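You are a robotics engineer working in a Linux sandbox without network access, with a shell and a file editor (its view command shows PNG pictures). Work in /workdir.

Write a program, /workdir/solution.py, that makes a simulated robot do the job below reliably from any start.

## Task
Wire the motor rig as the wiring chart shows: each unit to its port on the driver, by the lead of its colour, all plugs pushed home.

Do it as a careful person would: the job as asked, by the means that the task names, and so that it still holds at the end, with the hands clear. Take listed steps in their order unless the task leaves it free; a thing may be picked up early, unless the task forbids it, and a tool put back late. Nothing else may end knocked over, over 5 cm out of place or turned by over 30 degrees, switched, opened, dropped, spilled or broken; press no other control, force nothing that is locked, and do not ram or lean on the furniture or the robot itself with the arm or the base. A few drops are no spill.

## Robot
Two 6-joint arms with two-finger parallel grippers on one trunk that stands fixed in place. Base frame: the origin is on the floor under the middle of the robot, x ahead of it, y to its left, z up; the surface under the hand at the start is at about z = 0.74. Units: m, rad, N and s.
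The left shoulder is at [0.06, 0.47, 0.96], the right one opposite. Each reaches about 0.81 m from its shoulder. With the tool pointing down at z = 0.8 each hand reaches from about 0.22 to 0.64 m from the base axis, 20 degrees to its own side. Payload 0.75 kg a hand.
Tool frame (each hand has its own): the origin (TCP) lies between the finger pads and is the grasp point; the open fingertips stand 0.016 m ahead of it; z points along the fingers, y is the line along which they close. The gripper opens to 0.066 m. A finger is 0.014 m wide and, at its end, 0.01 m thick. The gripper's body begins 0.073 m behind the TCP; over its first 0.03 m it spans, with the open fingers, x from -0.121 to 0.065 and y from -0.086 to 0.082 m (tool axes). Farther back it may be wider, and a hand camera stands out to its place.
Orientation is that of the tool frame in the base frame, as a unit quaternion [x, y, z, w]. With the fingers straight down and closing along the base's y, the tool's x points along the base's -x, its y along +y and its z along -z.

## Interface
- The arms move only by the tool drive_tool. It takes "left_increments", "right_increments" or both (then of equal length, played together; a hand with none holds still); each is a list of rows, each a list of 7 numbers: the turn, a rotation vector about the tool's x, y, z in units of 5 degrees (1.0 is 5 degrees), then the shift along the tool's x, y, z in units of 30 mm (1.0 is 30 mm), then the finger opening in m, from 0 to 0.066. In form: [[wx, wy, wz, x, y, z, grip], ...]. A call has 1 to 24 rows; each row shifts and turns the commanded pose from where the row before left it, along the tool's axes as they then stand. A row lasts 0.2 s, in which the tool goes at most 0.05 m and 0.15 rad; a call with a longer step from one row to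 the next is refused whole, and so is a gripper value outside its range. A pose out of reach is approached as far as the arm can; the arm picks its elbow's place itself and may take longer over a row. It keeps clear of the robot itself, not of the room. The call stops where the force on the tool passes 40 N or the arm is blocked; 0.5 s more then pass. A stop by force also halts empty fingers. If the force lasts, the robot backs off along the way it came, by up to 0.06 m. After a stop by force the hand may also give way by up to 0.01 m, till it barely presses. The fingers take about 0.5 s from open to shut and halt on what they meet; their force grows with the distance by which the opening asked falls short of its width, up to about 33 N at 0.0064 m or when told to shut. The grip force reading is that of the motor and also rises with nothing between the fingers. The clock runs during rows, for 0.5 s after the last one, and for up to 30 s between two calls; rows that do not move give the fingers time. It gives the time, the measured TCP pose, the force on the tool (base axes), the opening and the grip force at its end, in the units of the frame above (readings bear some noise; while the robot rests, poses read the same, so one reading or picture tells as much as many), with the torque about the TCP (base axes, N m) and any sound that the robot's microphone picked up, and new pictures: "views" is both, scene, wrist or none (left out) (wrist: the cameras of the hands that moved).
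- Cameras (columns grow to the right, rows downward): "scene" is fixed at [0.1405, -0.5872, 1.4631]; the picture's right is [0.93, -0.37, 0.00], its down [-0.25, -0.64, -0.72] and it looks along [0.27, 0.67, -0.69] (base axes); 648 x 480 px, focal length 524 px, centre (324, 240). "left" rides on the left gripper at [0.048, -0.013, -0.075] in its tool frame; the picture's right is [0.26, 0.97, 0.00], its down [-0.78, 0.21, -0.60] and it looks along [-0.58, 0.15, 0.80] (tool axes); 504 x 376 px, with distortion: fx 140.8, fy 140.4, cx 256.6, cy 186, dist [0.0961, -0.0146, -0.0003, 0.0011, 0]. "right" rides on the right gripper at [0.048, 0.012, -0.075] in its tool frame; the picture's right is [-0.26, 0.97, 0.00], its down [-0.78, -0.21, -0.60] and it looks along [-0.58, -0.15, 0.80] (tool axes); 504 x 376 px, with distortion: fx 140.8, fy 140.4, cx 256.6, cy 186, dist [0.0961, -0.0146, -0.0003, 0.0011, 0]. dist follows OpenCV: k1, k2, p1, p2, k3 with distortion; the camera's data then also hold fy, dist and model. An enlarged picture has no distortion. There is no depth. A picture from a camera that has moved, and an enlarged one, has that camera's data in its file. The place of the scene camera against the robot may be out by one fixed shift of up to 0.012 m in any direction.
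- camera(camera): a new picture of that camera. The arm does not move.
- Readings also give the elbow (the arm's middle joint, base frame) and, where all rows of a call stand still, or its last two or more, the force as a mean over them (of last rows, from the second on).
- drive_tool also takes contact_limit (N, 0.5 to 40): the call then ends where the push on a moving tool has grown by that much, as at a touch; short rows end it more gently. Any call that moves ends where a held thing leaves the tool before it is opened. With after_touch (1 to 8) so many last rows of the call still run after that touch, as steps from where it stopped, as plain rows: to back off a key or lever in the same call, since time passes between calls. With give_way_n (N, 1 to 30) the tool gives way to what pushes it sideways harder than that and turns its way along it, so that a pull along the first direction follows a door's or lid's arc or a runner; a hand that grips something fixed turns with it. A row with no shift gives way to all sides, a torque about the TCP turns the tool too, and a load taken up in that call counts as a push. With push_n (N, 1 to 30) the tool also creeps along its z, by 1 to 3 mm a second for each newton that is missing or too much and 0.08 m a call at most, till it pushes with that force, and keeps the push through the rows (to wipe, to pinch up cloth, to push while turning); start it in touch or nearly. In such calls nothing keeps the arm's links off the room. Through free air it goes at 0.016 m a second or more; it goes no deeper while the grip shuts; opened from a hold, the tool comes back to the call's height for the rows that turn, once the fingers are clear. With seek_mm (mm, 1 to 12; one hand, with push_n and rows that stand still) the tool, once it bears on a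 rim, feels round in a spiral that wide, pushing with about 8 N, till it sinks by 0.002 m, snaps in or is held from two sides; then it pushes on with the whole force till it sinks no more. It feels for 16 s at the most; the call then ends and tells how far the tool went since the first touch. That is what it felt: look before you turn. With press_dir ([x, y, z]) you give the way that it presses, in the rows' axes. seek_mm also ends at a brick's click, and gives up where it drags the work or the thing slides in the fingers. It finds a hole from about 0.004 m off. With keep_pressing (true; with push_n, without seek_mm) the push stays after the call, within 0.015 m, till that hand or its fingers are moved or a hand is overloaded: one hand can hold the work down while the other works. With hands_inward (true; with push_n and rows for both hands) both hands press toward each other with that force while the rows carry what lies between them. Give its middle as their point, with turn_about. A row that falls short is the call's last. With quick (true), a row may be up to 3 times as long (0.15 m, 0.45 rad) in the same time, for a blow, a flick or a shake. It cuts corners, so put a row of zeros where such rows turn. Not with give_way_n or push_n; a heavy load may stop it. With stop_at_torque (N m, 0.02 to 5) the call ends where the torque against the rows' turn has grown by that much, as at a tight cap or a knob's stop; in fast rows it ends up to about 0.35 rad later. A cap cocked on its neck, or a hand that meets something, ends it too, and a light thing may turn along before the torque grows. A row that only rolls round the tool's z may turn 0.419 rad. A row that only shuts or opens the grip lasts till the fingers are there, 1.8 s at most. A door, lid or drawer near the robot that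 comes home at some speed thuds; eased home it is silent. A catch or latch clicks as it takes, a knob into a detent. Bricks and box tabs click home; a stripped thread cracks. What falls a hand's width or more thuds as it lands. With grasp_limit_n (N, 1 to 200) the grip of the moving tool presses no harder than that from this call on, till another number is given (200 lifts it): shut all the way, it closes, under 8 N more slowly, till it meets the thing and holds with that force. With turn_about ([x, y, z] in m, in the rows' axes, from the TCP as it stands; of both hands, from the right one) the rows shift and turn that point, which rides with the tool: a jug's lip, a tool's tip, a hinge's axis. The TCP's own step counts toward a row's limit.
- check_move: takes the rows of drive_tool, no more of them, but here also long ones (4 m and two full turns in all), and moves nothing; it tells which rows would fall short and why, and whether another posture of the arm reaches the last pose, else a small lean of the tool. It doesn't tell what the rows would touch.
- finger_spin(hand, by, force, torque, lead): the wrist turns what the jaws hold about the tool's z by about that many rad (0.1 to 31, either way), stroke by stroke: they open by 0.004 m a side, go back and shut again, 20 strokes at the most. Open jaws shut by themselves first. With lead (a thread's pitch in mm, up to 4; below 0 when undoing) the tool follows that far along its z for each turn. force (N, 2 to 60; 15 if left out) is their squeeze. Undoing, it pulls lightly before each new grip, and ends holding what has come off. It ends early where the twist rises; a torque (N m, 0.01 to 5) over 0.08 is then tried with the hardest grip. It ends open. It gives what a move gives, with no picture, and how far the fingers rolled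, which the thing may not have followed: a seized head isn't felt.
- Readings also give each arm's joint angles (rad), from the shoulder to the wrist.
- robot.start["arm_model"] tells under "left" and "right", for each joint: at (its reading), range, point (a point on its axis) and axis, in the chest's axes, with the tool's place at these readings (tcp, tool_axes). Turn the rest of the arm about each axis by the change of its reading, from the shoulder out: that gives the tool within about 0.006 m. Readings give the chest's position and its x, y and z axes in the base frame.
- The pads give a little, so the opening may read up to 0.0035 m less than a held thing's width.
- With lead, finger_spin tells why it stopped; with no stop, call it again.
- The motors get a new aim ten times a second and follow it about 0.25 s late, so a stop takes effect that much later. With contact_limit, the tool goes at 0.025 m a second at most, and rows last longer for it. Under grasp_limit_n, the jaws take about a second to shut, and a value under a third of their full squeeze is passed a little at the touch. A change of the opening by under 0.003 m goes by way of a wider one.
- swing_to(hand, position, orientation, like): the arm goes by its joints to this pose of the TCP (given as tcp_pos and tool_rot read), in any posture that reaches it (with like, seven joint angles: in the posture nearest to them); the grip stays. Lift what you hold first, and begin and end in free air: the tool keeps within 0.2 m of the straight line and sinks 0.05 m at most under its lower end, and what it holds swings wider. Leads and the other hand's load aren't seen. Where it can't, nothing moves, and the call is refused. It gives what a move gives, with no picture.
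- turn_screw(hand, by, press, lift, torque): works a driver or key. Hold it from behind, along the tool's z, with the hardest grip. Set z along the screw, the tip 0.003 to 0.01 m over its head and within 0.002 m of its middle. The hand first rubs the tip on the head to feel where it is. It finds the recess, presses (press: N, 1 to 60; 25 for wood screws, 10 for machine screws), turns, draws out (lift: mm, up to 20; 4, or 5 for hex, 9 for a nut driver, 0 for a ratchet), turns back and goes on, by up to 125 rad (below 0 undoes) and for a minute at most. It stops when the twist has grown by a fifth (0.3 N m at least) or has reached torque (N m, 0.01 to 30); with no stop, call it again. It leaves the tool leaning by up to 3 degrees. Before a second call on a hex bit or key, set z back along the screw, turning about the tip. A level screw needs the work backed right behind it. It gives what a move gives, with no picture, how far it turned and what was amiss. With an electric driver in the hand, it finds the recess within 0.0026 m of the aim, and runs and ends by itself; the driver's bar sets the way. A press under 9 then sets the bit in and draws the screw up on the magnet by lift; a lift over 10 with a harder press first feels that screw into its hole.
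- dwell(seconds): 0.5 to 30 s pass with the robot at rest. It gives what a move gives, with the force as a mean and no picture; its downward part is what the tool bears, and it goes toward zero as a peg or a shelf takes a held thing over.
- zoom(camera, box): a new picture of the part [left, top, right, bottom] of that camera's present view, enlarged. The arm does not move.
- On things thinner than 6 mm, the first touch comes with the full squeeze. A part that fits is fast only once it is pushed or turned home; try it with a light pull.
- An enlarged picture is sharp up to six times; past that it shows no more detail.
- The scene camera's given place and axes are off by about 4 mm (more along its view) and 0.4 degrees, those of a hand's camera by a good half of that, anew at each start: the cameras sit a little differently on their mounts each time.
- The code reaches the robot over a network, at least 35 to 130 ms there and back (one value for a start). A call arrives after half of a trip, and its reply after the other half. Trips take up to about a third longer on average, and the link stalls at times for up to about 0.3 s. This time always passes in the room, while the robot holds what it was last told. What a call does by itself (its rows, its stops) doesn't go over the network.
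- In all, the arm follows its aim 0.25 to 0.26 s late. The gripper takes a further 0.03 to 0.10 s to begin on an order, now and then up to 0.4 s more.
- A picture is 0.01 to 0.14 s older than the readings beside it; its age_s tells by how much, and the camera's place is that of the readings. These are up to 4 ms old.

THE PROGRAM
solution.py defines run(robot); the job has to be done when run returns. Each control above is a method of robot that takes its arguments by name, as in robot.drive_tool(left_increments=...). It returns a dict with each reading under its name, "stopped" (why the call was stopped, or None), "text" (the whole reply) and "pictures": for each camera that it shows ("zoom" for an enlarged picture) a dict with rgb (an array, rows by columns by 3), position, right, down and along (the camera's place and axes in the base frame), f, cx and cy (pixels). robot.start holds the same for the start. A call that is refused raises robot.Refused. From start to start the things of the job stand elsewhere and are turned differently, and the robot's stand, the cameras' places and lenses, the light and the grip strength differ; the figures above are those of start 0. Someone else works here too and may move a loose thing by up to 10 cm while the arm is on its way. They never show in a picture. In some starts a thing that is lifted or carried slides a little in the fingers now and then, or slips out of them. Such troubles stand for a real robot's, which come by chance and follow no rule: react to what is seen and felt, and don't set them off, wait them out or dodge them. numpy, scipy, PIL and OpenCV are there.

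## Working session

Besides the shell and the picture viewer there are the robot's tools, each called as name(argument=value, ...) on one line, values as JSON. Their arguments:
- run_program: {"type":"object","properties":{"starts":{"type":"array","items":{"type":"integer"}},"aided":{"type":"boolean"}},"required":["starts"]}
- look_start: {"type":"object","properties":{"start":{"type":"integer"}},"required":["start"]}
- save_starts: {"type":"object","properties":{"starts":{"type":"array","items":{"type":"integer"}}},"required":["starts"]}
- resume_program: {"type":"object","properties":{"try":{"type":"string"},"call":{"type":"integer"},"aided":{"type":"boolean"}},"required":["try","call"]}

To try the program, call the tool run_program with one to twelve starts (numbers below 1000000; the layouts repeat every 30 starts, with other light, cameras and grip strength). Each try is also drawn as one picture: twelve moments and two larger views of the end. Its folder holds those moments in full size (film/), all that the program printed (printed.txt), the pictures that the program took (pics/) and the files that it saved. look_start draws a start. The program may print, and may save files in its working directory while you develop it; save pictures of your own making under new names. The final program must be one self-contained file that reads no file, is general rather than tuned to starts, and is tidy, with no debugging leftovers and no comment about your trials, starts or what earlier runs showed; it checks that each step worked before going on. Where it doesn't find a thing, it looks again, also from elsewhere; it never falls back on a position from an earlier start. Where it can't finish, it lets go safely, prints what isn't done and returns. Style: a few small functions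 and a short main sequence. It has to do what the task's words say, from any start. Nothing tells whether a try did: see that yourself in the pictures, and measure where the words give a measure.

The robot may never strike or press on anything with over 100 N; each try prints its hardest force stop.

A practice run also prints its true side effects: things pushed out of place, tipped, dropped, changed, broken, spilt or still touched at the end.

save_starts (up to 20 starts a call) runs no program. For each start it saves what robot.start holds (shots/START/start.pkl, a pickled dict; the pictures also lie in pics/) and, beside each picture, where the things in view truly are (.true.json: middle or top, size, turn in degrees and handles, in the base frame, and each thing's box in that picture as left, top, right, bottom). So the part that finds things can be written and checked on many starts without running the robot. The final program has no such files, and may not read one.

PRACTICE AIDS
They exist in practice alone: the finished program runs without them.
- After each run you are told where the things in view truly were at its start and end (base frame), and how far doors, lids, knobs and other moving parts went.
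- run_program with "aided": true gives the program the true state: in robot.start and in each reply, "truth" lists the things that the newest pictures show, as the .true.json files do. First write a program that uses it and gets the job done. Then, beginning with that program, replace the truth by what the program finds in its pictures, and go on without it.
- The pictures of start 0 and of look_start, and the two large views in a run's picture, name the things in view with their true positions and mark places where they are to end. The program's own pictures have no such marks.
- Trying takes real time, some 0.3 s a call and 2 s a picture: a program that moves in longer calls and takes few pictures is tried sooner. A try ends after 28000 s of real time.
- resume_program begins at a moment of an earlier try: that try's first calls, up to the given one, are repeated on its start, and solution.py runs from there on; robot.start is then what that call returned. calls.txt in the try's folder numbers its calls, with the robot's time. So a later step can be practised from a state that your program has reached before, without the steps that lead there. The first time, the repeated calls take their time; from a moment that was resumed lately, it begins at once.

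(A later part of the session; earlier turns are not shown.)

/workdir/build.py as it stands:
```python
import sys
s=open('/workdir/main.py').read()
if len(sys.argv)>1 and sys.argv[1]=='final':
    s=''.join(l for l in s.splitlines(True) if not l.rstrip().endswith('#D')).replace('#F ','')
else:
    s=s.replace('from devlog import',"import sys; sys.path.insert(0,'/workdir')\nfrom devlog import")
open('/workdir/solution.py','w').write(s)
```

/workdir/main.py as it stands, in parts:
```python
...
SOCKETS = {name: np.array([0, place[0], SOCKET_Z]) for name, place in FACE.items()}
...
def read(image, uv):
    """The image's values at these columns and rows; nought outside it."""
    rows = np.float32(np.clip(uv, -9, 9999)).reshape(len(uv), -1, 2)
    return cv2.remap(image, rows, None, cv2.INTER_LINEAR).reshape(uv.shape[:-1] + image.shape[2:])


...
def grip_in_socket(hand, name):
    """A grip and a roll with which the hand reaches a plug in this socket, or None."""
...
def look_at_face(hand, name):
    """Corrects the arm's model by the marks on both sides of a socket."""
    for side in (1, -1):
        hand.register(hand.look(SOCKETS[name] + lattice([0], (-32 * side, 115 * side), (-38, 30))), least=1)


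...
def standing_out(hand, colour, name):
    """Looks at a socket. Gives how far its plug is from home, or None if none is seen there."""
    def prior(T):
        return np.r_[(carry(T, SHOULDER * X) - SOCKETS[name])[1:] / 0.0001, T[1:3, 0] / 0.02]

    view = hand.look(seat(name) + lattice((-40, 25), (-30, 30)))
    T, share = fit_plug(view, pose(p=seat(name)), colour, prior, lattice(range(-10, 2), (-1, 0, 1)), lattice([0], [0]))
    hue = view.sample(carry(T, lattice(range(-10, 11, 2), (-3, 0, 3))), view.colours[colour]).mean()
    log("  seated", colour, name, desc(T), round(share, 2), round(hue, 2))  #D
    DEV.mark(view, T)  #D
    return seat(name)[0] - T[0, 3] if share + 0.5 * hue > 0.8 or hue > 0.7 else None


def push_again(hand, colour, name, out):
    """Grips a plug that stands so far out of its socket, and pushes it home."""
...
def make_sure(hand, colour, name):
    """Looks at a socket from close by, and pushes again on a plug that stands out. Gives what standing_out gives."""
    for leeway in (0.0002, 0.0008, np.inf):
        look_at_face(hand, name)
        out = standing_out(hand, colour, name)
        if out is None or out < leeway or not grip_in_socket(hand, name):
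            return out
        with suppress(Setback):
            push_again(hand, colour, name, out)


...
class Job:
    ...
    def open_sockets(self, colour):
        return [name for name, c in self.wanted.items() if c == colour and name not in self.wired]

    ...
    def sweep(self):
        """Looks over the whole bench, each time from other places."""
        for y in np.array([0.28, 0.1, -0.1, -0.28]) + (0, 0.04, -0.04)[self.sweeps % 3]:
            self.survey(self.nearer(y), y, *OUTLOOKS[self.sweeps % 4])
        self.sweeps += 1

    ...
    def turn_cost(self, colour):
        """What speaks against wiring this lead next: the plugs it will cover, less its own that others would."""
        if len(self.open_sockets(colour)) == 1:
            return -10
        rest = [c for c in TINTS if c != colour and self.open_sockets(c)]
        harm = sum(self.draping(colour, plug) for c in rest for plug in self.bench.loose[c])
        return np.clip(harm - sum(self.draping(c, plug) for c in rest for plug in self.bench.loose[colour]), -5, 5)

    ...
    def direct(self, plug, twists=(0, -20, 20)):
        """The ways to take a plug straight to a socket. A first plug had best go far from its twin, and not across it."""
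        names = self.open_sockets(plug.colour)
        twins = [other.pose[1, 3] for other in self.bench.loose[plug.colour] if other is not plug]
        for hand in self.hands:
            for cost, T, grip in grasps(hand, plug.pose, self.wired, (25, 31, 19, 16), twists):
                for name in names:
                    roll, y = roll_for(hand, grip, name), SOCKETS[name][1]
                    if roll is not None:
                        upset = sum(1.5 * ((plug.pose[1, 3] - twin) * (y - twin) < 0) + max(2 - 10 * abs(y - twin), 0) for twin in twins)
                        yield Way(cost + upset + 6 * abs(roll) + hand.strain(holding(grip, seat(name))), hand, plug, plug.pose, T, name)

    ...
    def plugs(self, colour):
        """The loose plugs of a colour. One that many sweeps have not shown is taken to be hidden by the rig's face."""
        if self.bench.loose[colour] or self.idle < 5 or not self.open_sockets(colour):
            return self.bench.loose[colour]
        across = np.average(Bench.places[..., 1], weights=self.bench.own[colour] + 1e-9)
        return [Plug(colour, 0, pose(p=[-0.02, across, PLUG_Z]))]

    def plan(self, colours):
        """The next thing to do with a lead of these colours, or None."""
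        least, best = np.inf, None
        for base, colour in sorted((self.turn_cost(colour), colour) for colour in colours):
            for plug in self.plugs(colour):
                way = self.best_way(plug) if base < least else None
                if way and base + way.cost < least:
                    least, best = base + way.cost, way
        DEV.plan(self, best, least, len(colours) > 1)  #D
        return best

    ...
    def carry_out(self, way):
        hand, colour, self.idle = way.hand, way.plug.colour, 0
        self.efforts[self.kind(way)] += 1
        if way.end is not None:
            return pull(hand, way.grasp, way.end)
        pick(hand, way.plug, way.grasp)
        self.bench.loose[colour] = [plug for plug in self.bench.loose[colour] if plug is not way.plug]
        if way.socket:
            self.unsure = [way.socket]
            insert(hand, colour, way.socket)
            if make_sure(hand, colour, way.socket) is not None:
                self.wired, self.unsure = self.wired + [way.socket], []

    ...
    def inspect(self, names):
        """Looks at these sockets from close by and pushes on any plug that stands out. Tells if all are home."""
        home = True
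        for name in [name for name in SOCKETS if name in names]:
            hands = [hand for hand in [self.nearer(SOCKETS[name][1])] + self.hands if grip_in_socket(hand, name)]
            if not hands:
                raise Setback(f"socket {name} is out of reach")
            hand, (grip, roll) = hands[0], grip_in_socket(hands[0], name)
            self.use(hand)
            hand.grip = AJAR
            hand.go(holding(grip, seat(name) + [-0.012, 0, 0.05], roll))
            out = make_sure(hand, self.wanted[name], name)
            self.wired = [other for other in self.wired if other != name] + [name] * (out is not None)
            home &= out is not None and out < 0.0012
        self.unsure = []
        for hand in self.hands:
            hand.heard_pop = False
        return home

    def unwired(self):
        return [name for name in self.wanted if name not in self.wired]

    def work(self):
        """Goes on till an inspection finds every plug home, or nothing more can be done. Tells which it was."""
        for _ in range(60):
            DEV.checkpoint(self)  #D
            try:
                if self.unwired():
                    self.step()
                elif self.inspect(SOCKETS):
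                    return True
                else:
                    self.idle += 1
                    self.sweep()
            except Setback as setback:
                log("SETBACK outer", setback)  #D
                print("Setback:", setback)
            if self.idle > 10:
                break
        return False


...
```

View /workdir/runs/021_start29/film.png

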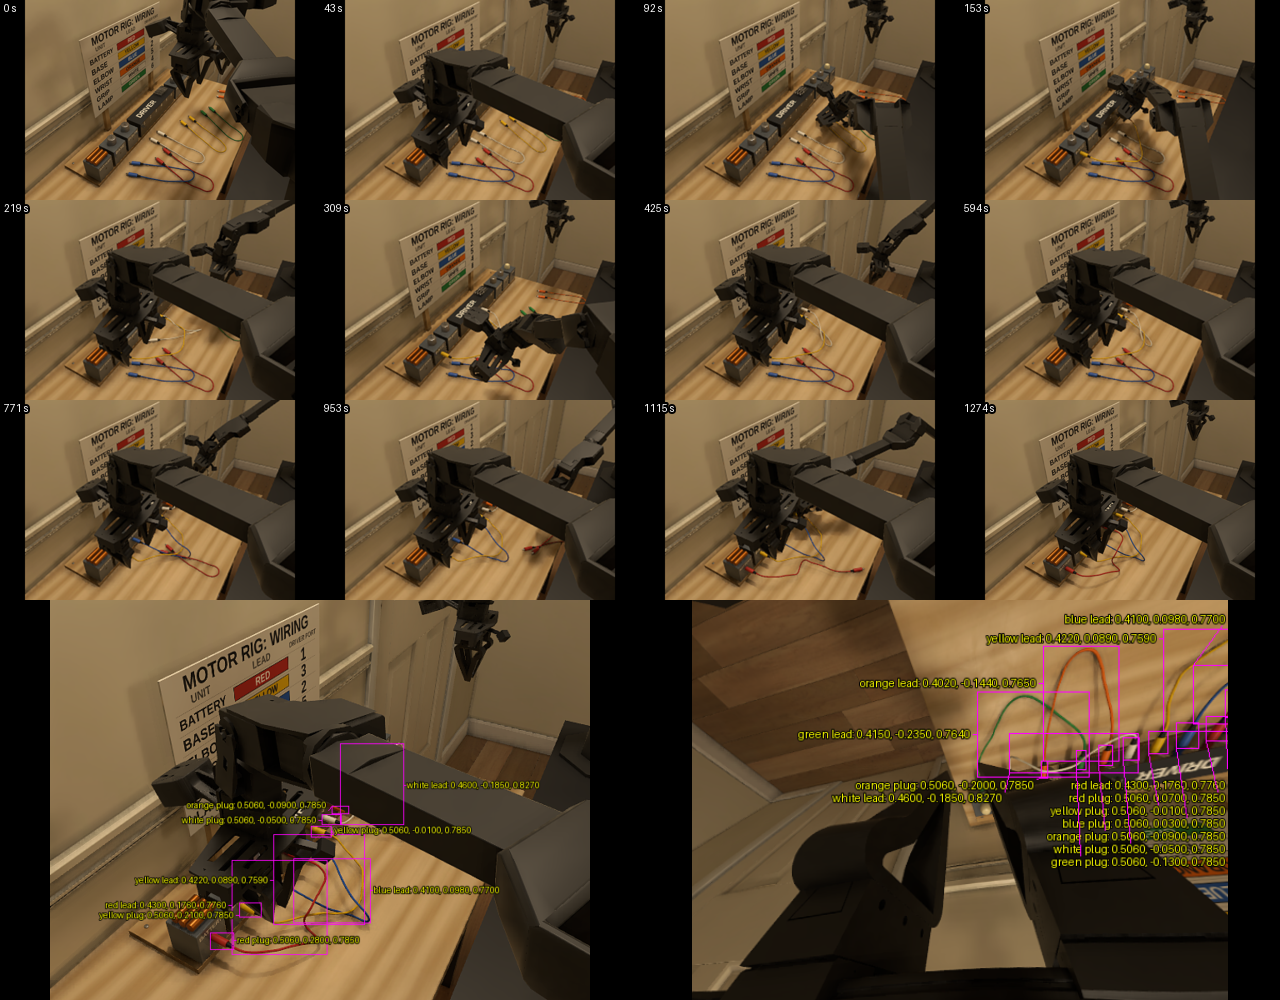

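```bash
cd /workdir && cat > t_seat.py <<'E'
import glob,re,sys,collections,numpy as np
allv=[]
for d in sorted(glob.glob(f'runs/{sys.argv[1]}*')):
    S=collections.defaultdict(list);n=0
    for l in open(d+'/log.txt'):
        if l.startswith('    look'): n=l.split()[1]
        if l.startswith('  seated'):
            w=l.split();x=float(re.search(r'\[(.*?),',l)[1]);S[w[2]].append((n,x,float(w[-2]),float(w[-1]),float(w[w.index('yaw')+1])))
        if 'heard: pop' in l: S['pop'].append(n)
    print(d[5:],'pops',S.pop('pop',[]),'last:',' '.join('%.1f'%v[-1][1] for v in S.values()))
    for k,v in S.items():
        if len(sys.argv)>2 and any(a[1]<-14.2 and a[3]>0.5 for a in v): print('   ',k,' '.join('%s:%.1f/%.2f'%a[:3] for a in v))
E
python3 t_seat.py 021 1; grep -h "heard" runs/02[01]_start*/log.txt | sort | uniq -c | sort -rn | head
```

```text
021_start22 pops [] last: -13.4 -13.2 -14.0 -13.7 -13.7 -13.2 -13.4 -13.3 -13.5 -13.6 -13.5 -13.7
    GRIP 63:-13.3/0.99 703:-17.1/0.86 718:-13.4/0.97
    4 96:-13.1/0.85 671:-16.2/0.67 686:-13.2/0.85
    LAMP 486:-13.4/0.99 723:-16.8/0.99 738:-13.6/0.99
021_start23 pops [] last: -13.9 -13.3 -13.4 -13.4 -13.7 -13.6 -13.9 -13.4 -13.5 -13.5 -13.5 -13.4
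    4 103:-13.0/0.88 628:-14.5/0.99 643:-13.3/0.87
021_start24 pops [] last: -13.2 -13.2 -14.0 -13.9 -13.5 -13.4 -13.5 -13.4 -13.4 -13.2 -13.5 -13.6
    BATTERY 313:-13.5/0.99 557:-14.9/0.99 572:-13.4/0.99
021_start25 pops [] last: -13.2 -13.3 -13.4 -13.3 -13.5 -13.9 -13.4 -13.4 -13.5 -13.7 -13.3 -13.4
    6 204:-13.4/0.99 545:-15.0/0.99 560:-13.5/0.99
021_start27 pops ['388'] last: -14.2 -13.1 -13.5 -13.6 -13.6 -13.4 -13.7 -13.7 -13.3 -13.7 -14.2 -13.8
    4 95:-13.0/0.61 446:-13.7/0.65 713:-15.8/0.57 728:-14.9/0.60 744:-13.1/0.55
    BASE 410:-16.1/0.83 425:-13.7/0.73 434:-13.8/0.73 693:-13.7/0.99
021_start28 pops ['461'] last: -13.8 -13.4 -13.4 -13.6 -13.8 -13.5 -13.3 -13.5 -14.2 -13.8 -13.5 -13.5
    BATTERY 290:-13.5/0.99 515:-15.3/0.99 530:-13.4/0.99 715:-13.3/0.99
    ELBOW 367:-16.9/0.99 382:-16.9/0.99 401:-13.9/0.88 539:-14.2/0.87 724:-14.6/0.82 739:-14.2/0.87
021_start29 pops [] last: -13.4 -13.3 -13.1 -13.3 -13.1 -13.4 -13.3 -13.4 -13.5 -13.7 -13.3 -13.4
    BASE 65:-13.2/0.99 700:-17.9/0.99 715:-13.3/0.99 850:-13.4/0.99
    3 101:-13.0/0.99 733:-14.4/0.99 748:-13.1/0.97 867:-13.3/0.97
    4 170:-13.1/0.68 753:-16.5/0.64 769:-13.1/0.73 872:-13.3/0.83
021_start44 pops ['213'] last: -13.4 -13.4 -13.3 -13.6 -13.5 -13.3 -13.5 -13.4 -13.2 -13.5 -13.4 -13.8
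    GRIP 65:-13.3/0.95 274:-13.3/0.99 651:-15.1/0.84 667:-13.4/0.96
    BASE 117:-13.2/0.99 244:-14.4/0.99 259:-13.4/0.99 612:-13.4/0.99
021_start45 pops [] last: -13.2 -13.3 -13.4 -13.5 -13.5 -13.6 -13.5 -13.3 -13.2 -13.5 -13.6 -13.5
    6 297:-13.4/0.99 581:-14.5/0.99 596:-13.5/0.99
021_start56 pops ['275'] last: -13.4 -13.2 -13.5 -13.2 -13.3 -13.5 -13.5 -13.3 -13.5 -13.3 -13.4 -13.5
    GRIP 62:-13.6/0.99 333:-14.5/0.99 348:-13.3/0.99 593:-13.4/0.99
    4 95:-13.0/0.76 312:-15.2/0.41 327:-12.7/0.43 574:-13.2/0.53
    246     TEXT heard: snap
      7     TEXT heard: pop
      2     TEXT heard: thud
      1     TEXT heard: thud, thud
      1     TEXT heard: pop, pop
```

```bash
cd /workdir && cat > t_snap.py <<'E'
import glob,re,sys,collections,numpy as np
first=[];again=[]
for d in sorted(glob.glob(f'runs/{sys.argv[1]}*')):
    prev=None;snap=0;push=0;depths=[];pend=0
    for l in open(d+'/log.txt'):
        if 'heard: snap' in l: snap+=1;pend=1
        if l.startswith('  push'):
            push+=1
            if pend: depths.append((l.split()[1],float(re.search(r'\[(.*?),',l)[1])));pend=0
        if l.startswith('  lined'): prev=None;snap=push=0;depths=[]
        if l.startswith('  seated'):
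            w=l.split();x=float(re.search(r'\[(.*?),',l)[1])
            if push: (first if prev is None else again).append((prev,x,snap,d[9:],w[2],depths))
            elif snap: print('snap without push',d,l)
            prev=x;snap=push=0;depths=[]
print(len(first),collections.Counter(a[2] for a in first));print([a[1:5] for a in first if a[2]!=1])
print(collections.Counter(f for a in first for f,_ in a[5]))
print(sorted((a[0],a[1],a[2]) for a in again))
E
python3 t_snap.py 02
```

```text
246 Counter({1: 243, 0: 3})
[(-16.1, 0, 'start27', 'BASE'), (-16.9, 0, 'start28', 'ELBOW'), (-13.4, 0, 'start29', 'LAMP')]
Counter({'10': 156, '13': 85, '16': 2})
[(-18.2, -13.5, 0), (-17.9, -13.3, 0), (-17.1, -13.4, 0), (-16.9, -16.9, 0), (-16.9, -13.9, 1), (-16.8, -13.6, 0), (-16.5, -13.1, 0), (-16.2, -13.2, 0), (-16.1, -13.7, 1), (-15.8, -14.9, 0), (-15.8, -13.6, 0), (-15.3, -13.8, 0), (-15.3, -13.4, 0), (-15.2, -12.7, 1), (-15.1, -13.4, 0), (-15.0, -13.5, 0), (-14.9, -13.6, 0), (-14.9, -13.4, 0), (-14.9, -13.1, 0), (-14.8, -13.4, 0), (-14.7, -13.2, 0), (-14.6, -14.2, 0), (-14.5, -13.7, 0), (-14.5, -13.5, 0), (-14.5, -13.3, 0), (-14.5, -13.3, 0), (-14.5, -13.2, 0), (-14.4, -13.4, 0), (-14.4, -13.1, 0), (-14.3, -13.8, 0), (-14.3, -13.6, 0), (-14.3, -13.3, 0)]
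```

```bash
cd /workdir && n=$(grep -n "lined up LAMP" runs/021_start29/log.txt | head -1 | cut -d: -f1); sed -n "$((n-2)),$((n+22))p" runs/021_start29/log.txt | cut -c1-150; echo; n=$(grep -n "lined up LAMP" runs/021_start25/log.txt | head -1 | cut -d: -f1); sed -n "$((n)),$((n+12))p" runs/021_start25/log.txt | grep -v move | cut -c1-150
```

```text
    move r [4.5, -0.4, 0.4] to [-35.1, -309.6, 55.1] left [0.1, 0.2, -0.2] [0.1, -0.2, -0.2] F [-5.1, -1.9, 2.0]
    move r [3.6, 0.2, -0.2] to [-31.6, -309.6, 55.1] left [-0.1, 0.3, -0.6] [-0.0, 0.0, 0.1] F [-4.9, -1.4, 1.0]
  lined up LAMP [-3.4, -0.4, 0.6]
    move r [4.0, 0.3, -0.6] to [-27.5, -309.6, 55.1] left [-0.3, -0.1, -0.0] [0.1, 0.3, 0.2] F [-6.8, -1.5, 2.3]
  push 2 [0.9, 0.0, 0.1] [-6.8, -1.5, 2.3]
    move r [4.0, -0.1, -0.0] to [-23.2, -309.6, 55.1] left [0.6, -0.3, -0.1] [0.0, -0.1, -0.2] F [-12.2, -2.6, 1.1]
  push 6 [4.2, 0.3, 0.0] [-12.2, -2.6, 1.1]
    move r [4.0, -0.3, -0.1] to [-19.8, -309.6, 55.1] left [0.1, -0.3, -0.1] [0.1, -0.2, -0.3] F [-15.4, -1.7, -0.4]
  push 10 [8.1, 0.4, -0.0] [-15.4, -1.7, -0.4]
    move r [3.8, -0.3, -0.1] to [-16.1, -309.6, 55.1] left [2.0, -0.4, 0.4] [0.1, -0.2, 0.1] F [-25.9, -1.3, 5.8]
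  push 13 [9.9, 0.4, -0.5] [-25.9, -1.3, 5.8]
    move r [2.0, -0.4, 0.4] to [-16.1, -309.6, 55.1] left [1.5, -0.5, 0.9] [0.2, -0.3, 0.1] F [-31.6, -4.6, 5.8]
  push 16 [10.4, 0.4, -1.0] [-31.6, -4.6, 5.8]
    move r [-8.0, 0.0, 45.0] to [-25.6, -309.7, 99.7] left [0.9, 1.1, 3.0] [0.1, -0.4, 0.1] F [5.3, 1.3, -3.2]
    look 231 look_at_face 394
    register 2 [1, 1, 4] 5 moved [0.3, 0.2, 0.3] [0.0, -0.1, -0.0] chi 0.7
    look 232 look_at_face 490
    register 0 [0, 0, 1] 5 moved [0.0, 0.0, 0.0] [0.0, 0.0, 0.0] chi 0
    look 233 standing_out 629
  seated green LAMP [-13.4, -309.8, 43.8] yaw -0.2 pitch 0.9 0.99 1
    move r [-6.9, 0.0, 23.0] to [-33.1, -310.6, 120.0] left [-0.0, 0.4, 1.0] [-0.1, 0.2, 0.1] F [5.2, 1.7, -2.3]
    move r [-146.9, 188.6, 71.0] to [-180.0, -122.4, 190.0] left [-1.0, 0.2, 1.4] [0.2, 0.5, 0.1] F [-2.4, -5.5, -0.7]
    look 236 survey 220
    register 4 [0, 4, 3] 10.4 moved [-0.1, -0.2, -0.0] [-0.0, 0.0, -0.0] chi 0.2
    spot orange [-163.6, -266.5, 6.1] yaw 17.7 pitch 0.6 0.94 [0.85 0.49]

  lined up LAMP [-3.3, 0.8, -0.9]
  push 2 [1.1, -0.0, -0.5] [-4.7, -1.4, 2.2]
  push 6 [5.3, -0.2, -0.6] [-12.3, -2.0, 3.0]
  push 10 [7.3, -0.2, -2.3] [-21.0, -2.8, 4.6]
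    TEXT heard: snap
  push 13 [10.3, -0.2, -2.2] [-19.7, -0.9, 3.5]
  push 16 [11.7, -0.1, -1.0] [-22.1, -2.2, -0.3]
```

```bash
cd /workdir && cat > p2.py <<'E'
s=open('main.py').read()
def rep(a,b):
    global s
    assert s.count(a)==1,(s.count(a),a)
    s=s.replace(a,b)
rep("Gives how far its plug is from home, or None if none is seen there.","Gives how far its plug is from home: infinite if none is seen there.")
rep("or hue > 0.7 else None","or hue > 0.7 else np.inf")
rep('''Gives what standing_out gives."""
    for leeway in (0.0002, 0.0008, np.inf):
        look_at_face(hand, name)
        out = standing_out(hand, colour, name)
        if out is None or out < leeway or not grip_in_socket(hand, name):
            return out
        with suppress(Setback):
            push_again(hand, colour, name, out)
''','''Gives what each look showed."""
    outs = []
    for leeway in (0.0002, 0.0008, np.inf):
        look_at_face(hand, name)
        outs.append(standing_out(hand, colour, name))
        if not leeway < outs[-1] < np.inf or not grip_in_socket(hand, name):
            return outs
        with suppress(Setback):
            push_again(hand, colour, name, outs[-1])
''')
rep("if make_sure(hand, colour, way.socket) is not None:","if make_sure(hand, colour, way.socket)[-1] < np.inf:")
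rep('''pushes on any plug that stands out. Tells if all are home."""
        home = True
''','''pushes on any plug that stands out. Gives the most that one did."""
        worst = 0
''')
rep('''            out = make_sure(hand, self.wanted[name], name)
            self.wired = [other for other in self.wired if other != name] + [name] * (out is not None)
            home &= out is not None and out < 0.0012
''','''            outs = make_sure(hand, self.wanted[name], name)
            self.wired = [other for other in self.wired if other != name] + [name] * bool(outs[-1] < np.inf)
            worst = max(worst, *outs)
''')
rep("        return home\n","        return worst\n")
rep('''                elif self.inspect(SOCKETS):
                    return True
                else:
                    self.idle += 1
                    self.sweep()
''','''                elif self.inspect(SOCKETS) < (0.0012 if self.idle else 0.0005):
                    return True
                else:
                    self.idle += 1
''')
rep('''        for hand in self.hands:
            hand.heard_pop = False
''','''        for hand in self.hands:
            hand.heard_pop = False
''')
open('main.py','w').write(s)
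E
python3 p2.py && grep -n "def step" -A26 main.py
```

```text
1297:    def step(self):
1298-        """Wires one plug, or brings it to where it can be wired from, and looks at the bench again."""
1299-        way = self.plan(TINTS)
1300-        if not way:
1301-            self.idle += 1
1302-            if self.idle % 4 == 2:
1303-                self.inspect(SOCKETS)
1304-            return self.sweep()
1305-        colour = way.plug.colour
1306-        try:
1307-            way = self.approach(way)
1308-            self.carry_out(way)
1309-        except Setback as setback:
1310-            log("SETBACK", setback)  #D
1311-            print("Setback:", setback)
1312-        self.empty(way.hand, colour)
1313-        left_at = way.hand.tool()[:2, 3]
1314-        self.inspect(self.unsure + self.wired * any(hand.heard_pop for hand in self.hands))
1315-        places = [plug.pose[1, 3] for plug in self.bench.loose[colour]] + [left_at[1]] * (way.socket not in self.wired)
1316-        for outlook in OUTLOOKS[:1 + (left_at[0] < -0.21)]:
1317-            self.survey(way.hand, np.mean(places or [(way.grasp[1, 3] + left_at[1]) / 2]), *outlook)
1318-        if len(self.bench.loose[colour]) < len(self.open_sockets(colour)):
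1319-            self.sweep()
1320-
1321-    def inspect(self, names):
1322-        """Looks at these sockets from close by and pushes on any plug that stands out. Gives the most that one did."""
1323-        worst = 0
```

```bash
cd /workdir && cat > p3.py <<'E'
s=open('main.py').read()
def rep(a,b):
    global s
    assert s.count(a)==1,(s.count(a),a)
    s=s.replace(a,b)
rep('''                else:
                    self.idle += 1
            except''','''                elif not self.unwired():
                    self.idle += 1
            except''')
rep("if self.bench.loose[colour] or self.idle < 5 or not self.open_sockets(colour):","if self.bench.loose[colour] or self.idle < 5:")
rep("sorted((self.turn_cost(colour), colour) for colour in colours):","sorted((self.turn_cost(colour), colour) for colour in colours if self.open_sockets(colour)):")
open('main.py','w').write(s)
E
python3 p3.py; cat > lint.py <<'E'
import ast,sys,collections
src=open('/workdir/solution.py').read();t=ast.parse(src)
loads=collections.Counter(n.id for n in ast.walk(t) if isinstance(n,ast.Name) and isinstance(n.ctx,ast.Load))
attrs=collections.Counter(n.attr for n in ast.walk(t) if isinstance(n,ast.Attribute) and isinstance(n.ctx,ast.Load))
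import builtins
top=set()
for n in t.body:
    if isinstance(n,(ast.Import,ast.ImportFrom)): top|={(a.asname or a.name).split('.')[0] for a in n.names}
    elif isinstance(n,(ast.FunctionDef,ast.ClassDef)): top.add(n.name)
    else: top|={m.id for m in ast.walk(n) if isinstance(m,ast.Name) and isinstance(m.ctx,ast.Store)}
print('unused top',[n for n in top if not loads[n]])
print('unused attr',{n.attr for n in ast.walk(t) if isinstance(n,ast.Attribute) and isinstance(n.ctx,ast.Store) and not attrs[n.attr]})
def funcs(node):
    for n in node.body:
        if isinstance(n,ast.FunctionDef): yield n,isinstance(node,ast.ClassDef)
        elif isinstance(n,ast.ClassDef): yield from funcs(n)
for f,meth in funcs(t):
    if meth and not attrs[f.name] and f.name!='__init__': print('unused method',f.name)
    st={n.id for n in ast.walk(f) if isinstance(n,ast.Name) and isinstance(n.ctx,ast.Store)}|{n.arg for n in ast.walk(f) if isinstance(n,ast.arg)}|{n.name for n in ast.walk(f) if isinstance(n,(ast.FunctionDef,ast.ExceptHandler)) and n is not f and n.name}
    ld={n.id for n in ast.walk(f) if isinstance(n,ast.Name) and isinstance(n.ctx,ast.Load)}
    if st-ld-{'_','self'}: print(f.name,'unused',st-ld-{'_','self'})
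    u=ld-st-top-set(dir(builtins))
    if u: print(f.name,'UNDEFINED',u)
L=src.split('\n');print(len(L),'lines; longest',sorted(map(len,L))[-5:],'over 120:',sum(len(l)>120 for l in L))
E
python3 build.py final && python3 lint.py && tail -22 solution.py && grep -n "DEV\|log(\|#D\|#F" solution.py | grep -v "np.log"
```

```text
unused top ['run']
unused attr set()
1391 lines; longest [128, 129, 132, 136, 137] over 120: 22
    for hand in hands:
        hand.park()
    for hand in hands:
        find_rig(hand)
    job = Job(hands, read_chart(hands))
    job.sweep()
    return job


def run(robot):
    hands = [Hand(robot, "left"), Hand(robot, "right")]
    try:
        job = prepare(hands)
        if job.work():
            print("All twelve plugs are home.")
        else:
            print("Not done: the last check has not passed. Sockets without their plug:", job.unwired())
    except Setback as setback:
        print("Not done, nothing is wired:", setback)
    for hand in hands:
        with suppress(Setback):
            hand.park()
42:# log(red / green) and log(blue / green) against the bench's wood: at the palest, at the deepest, and the leeway
```

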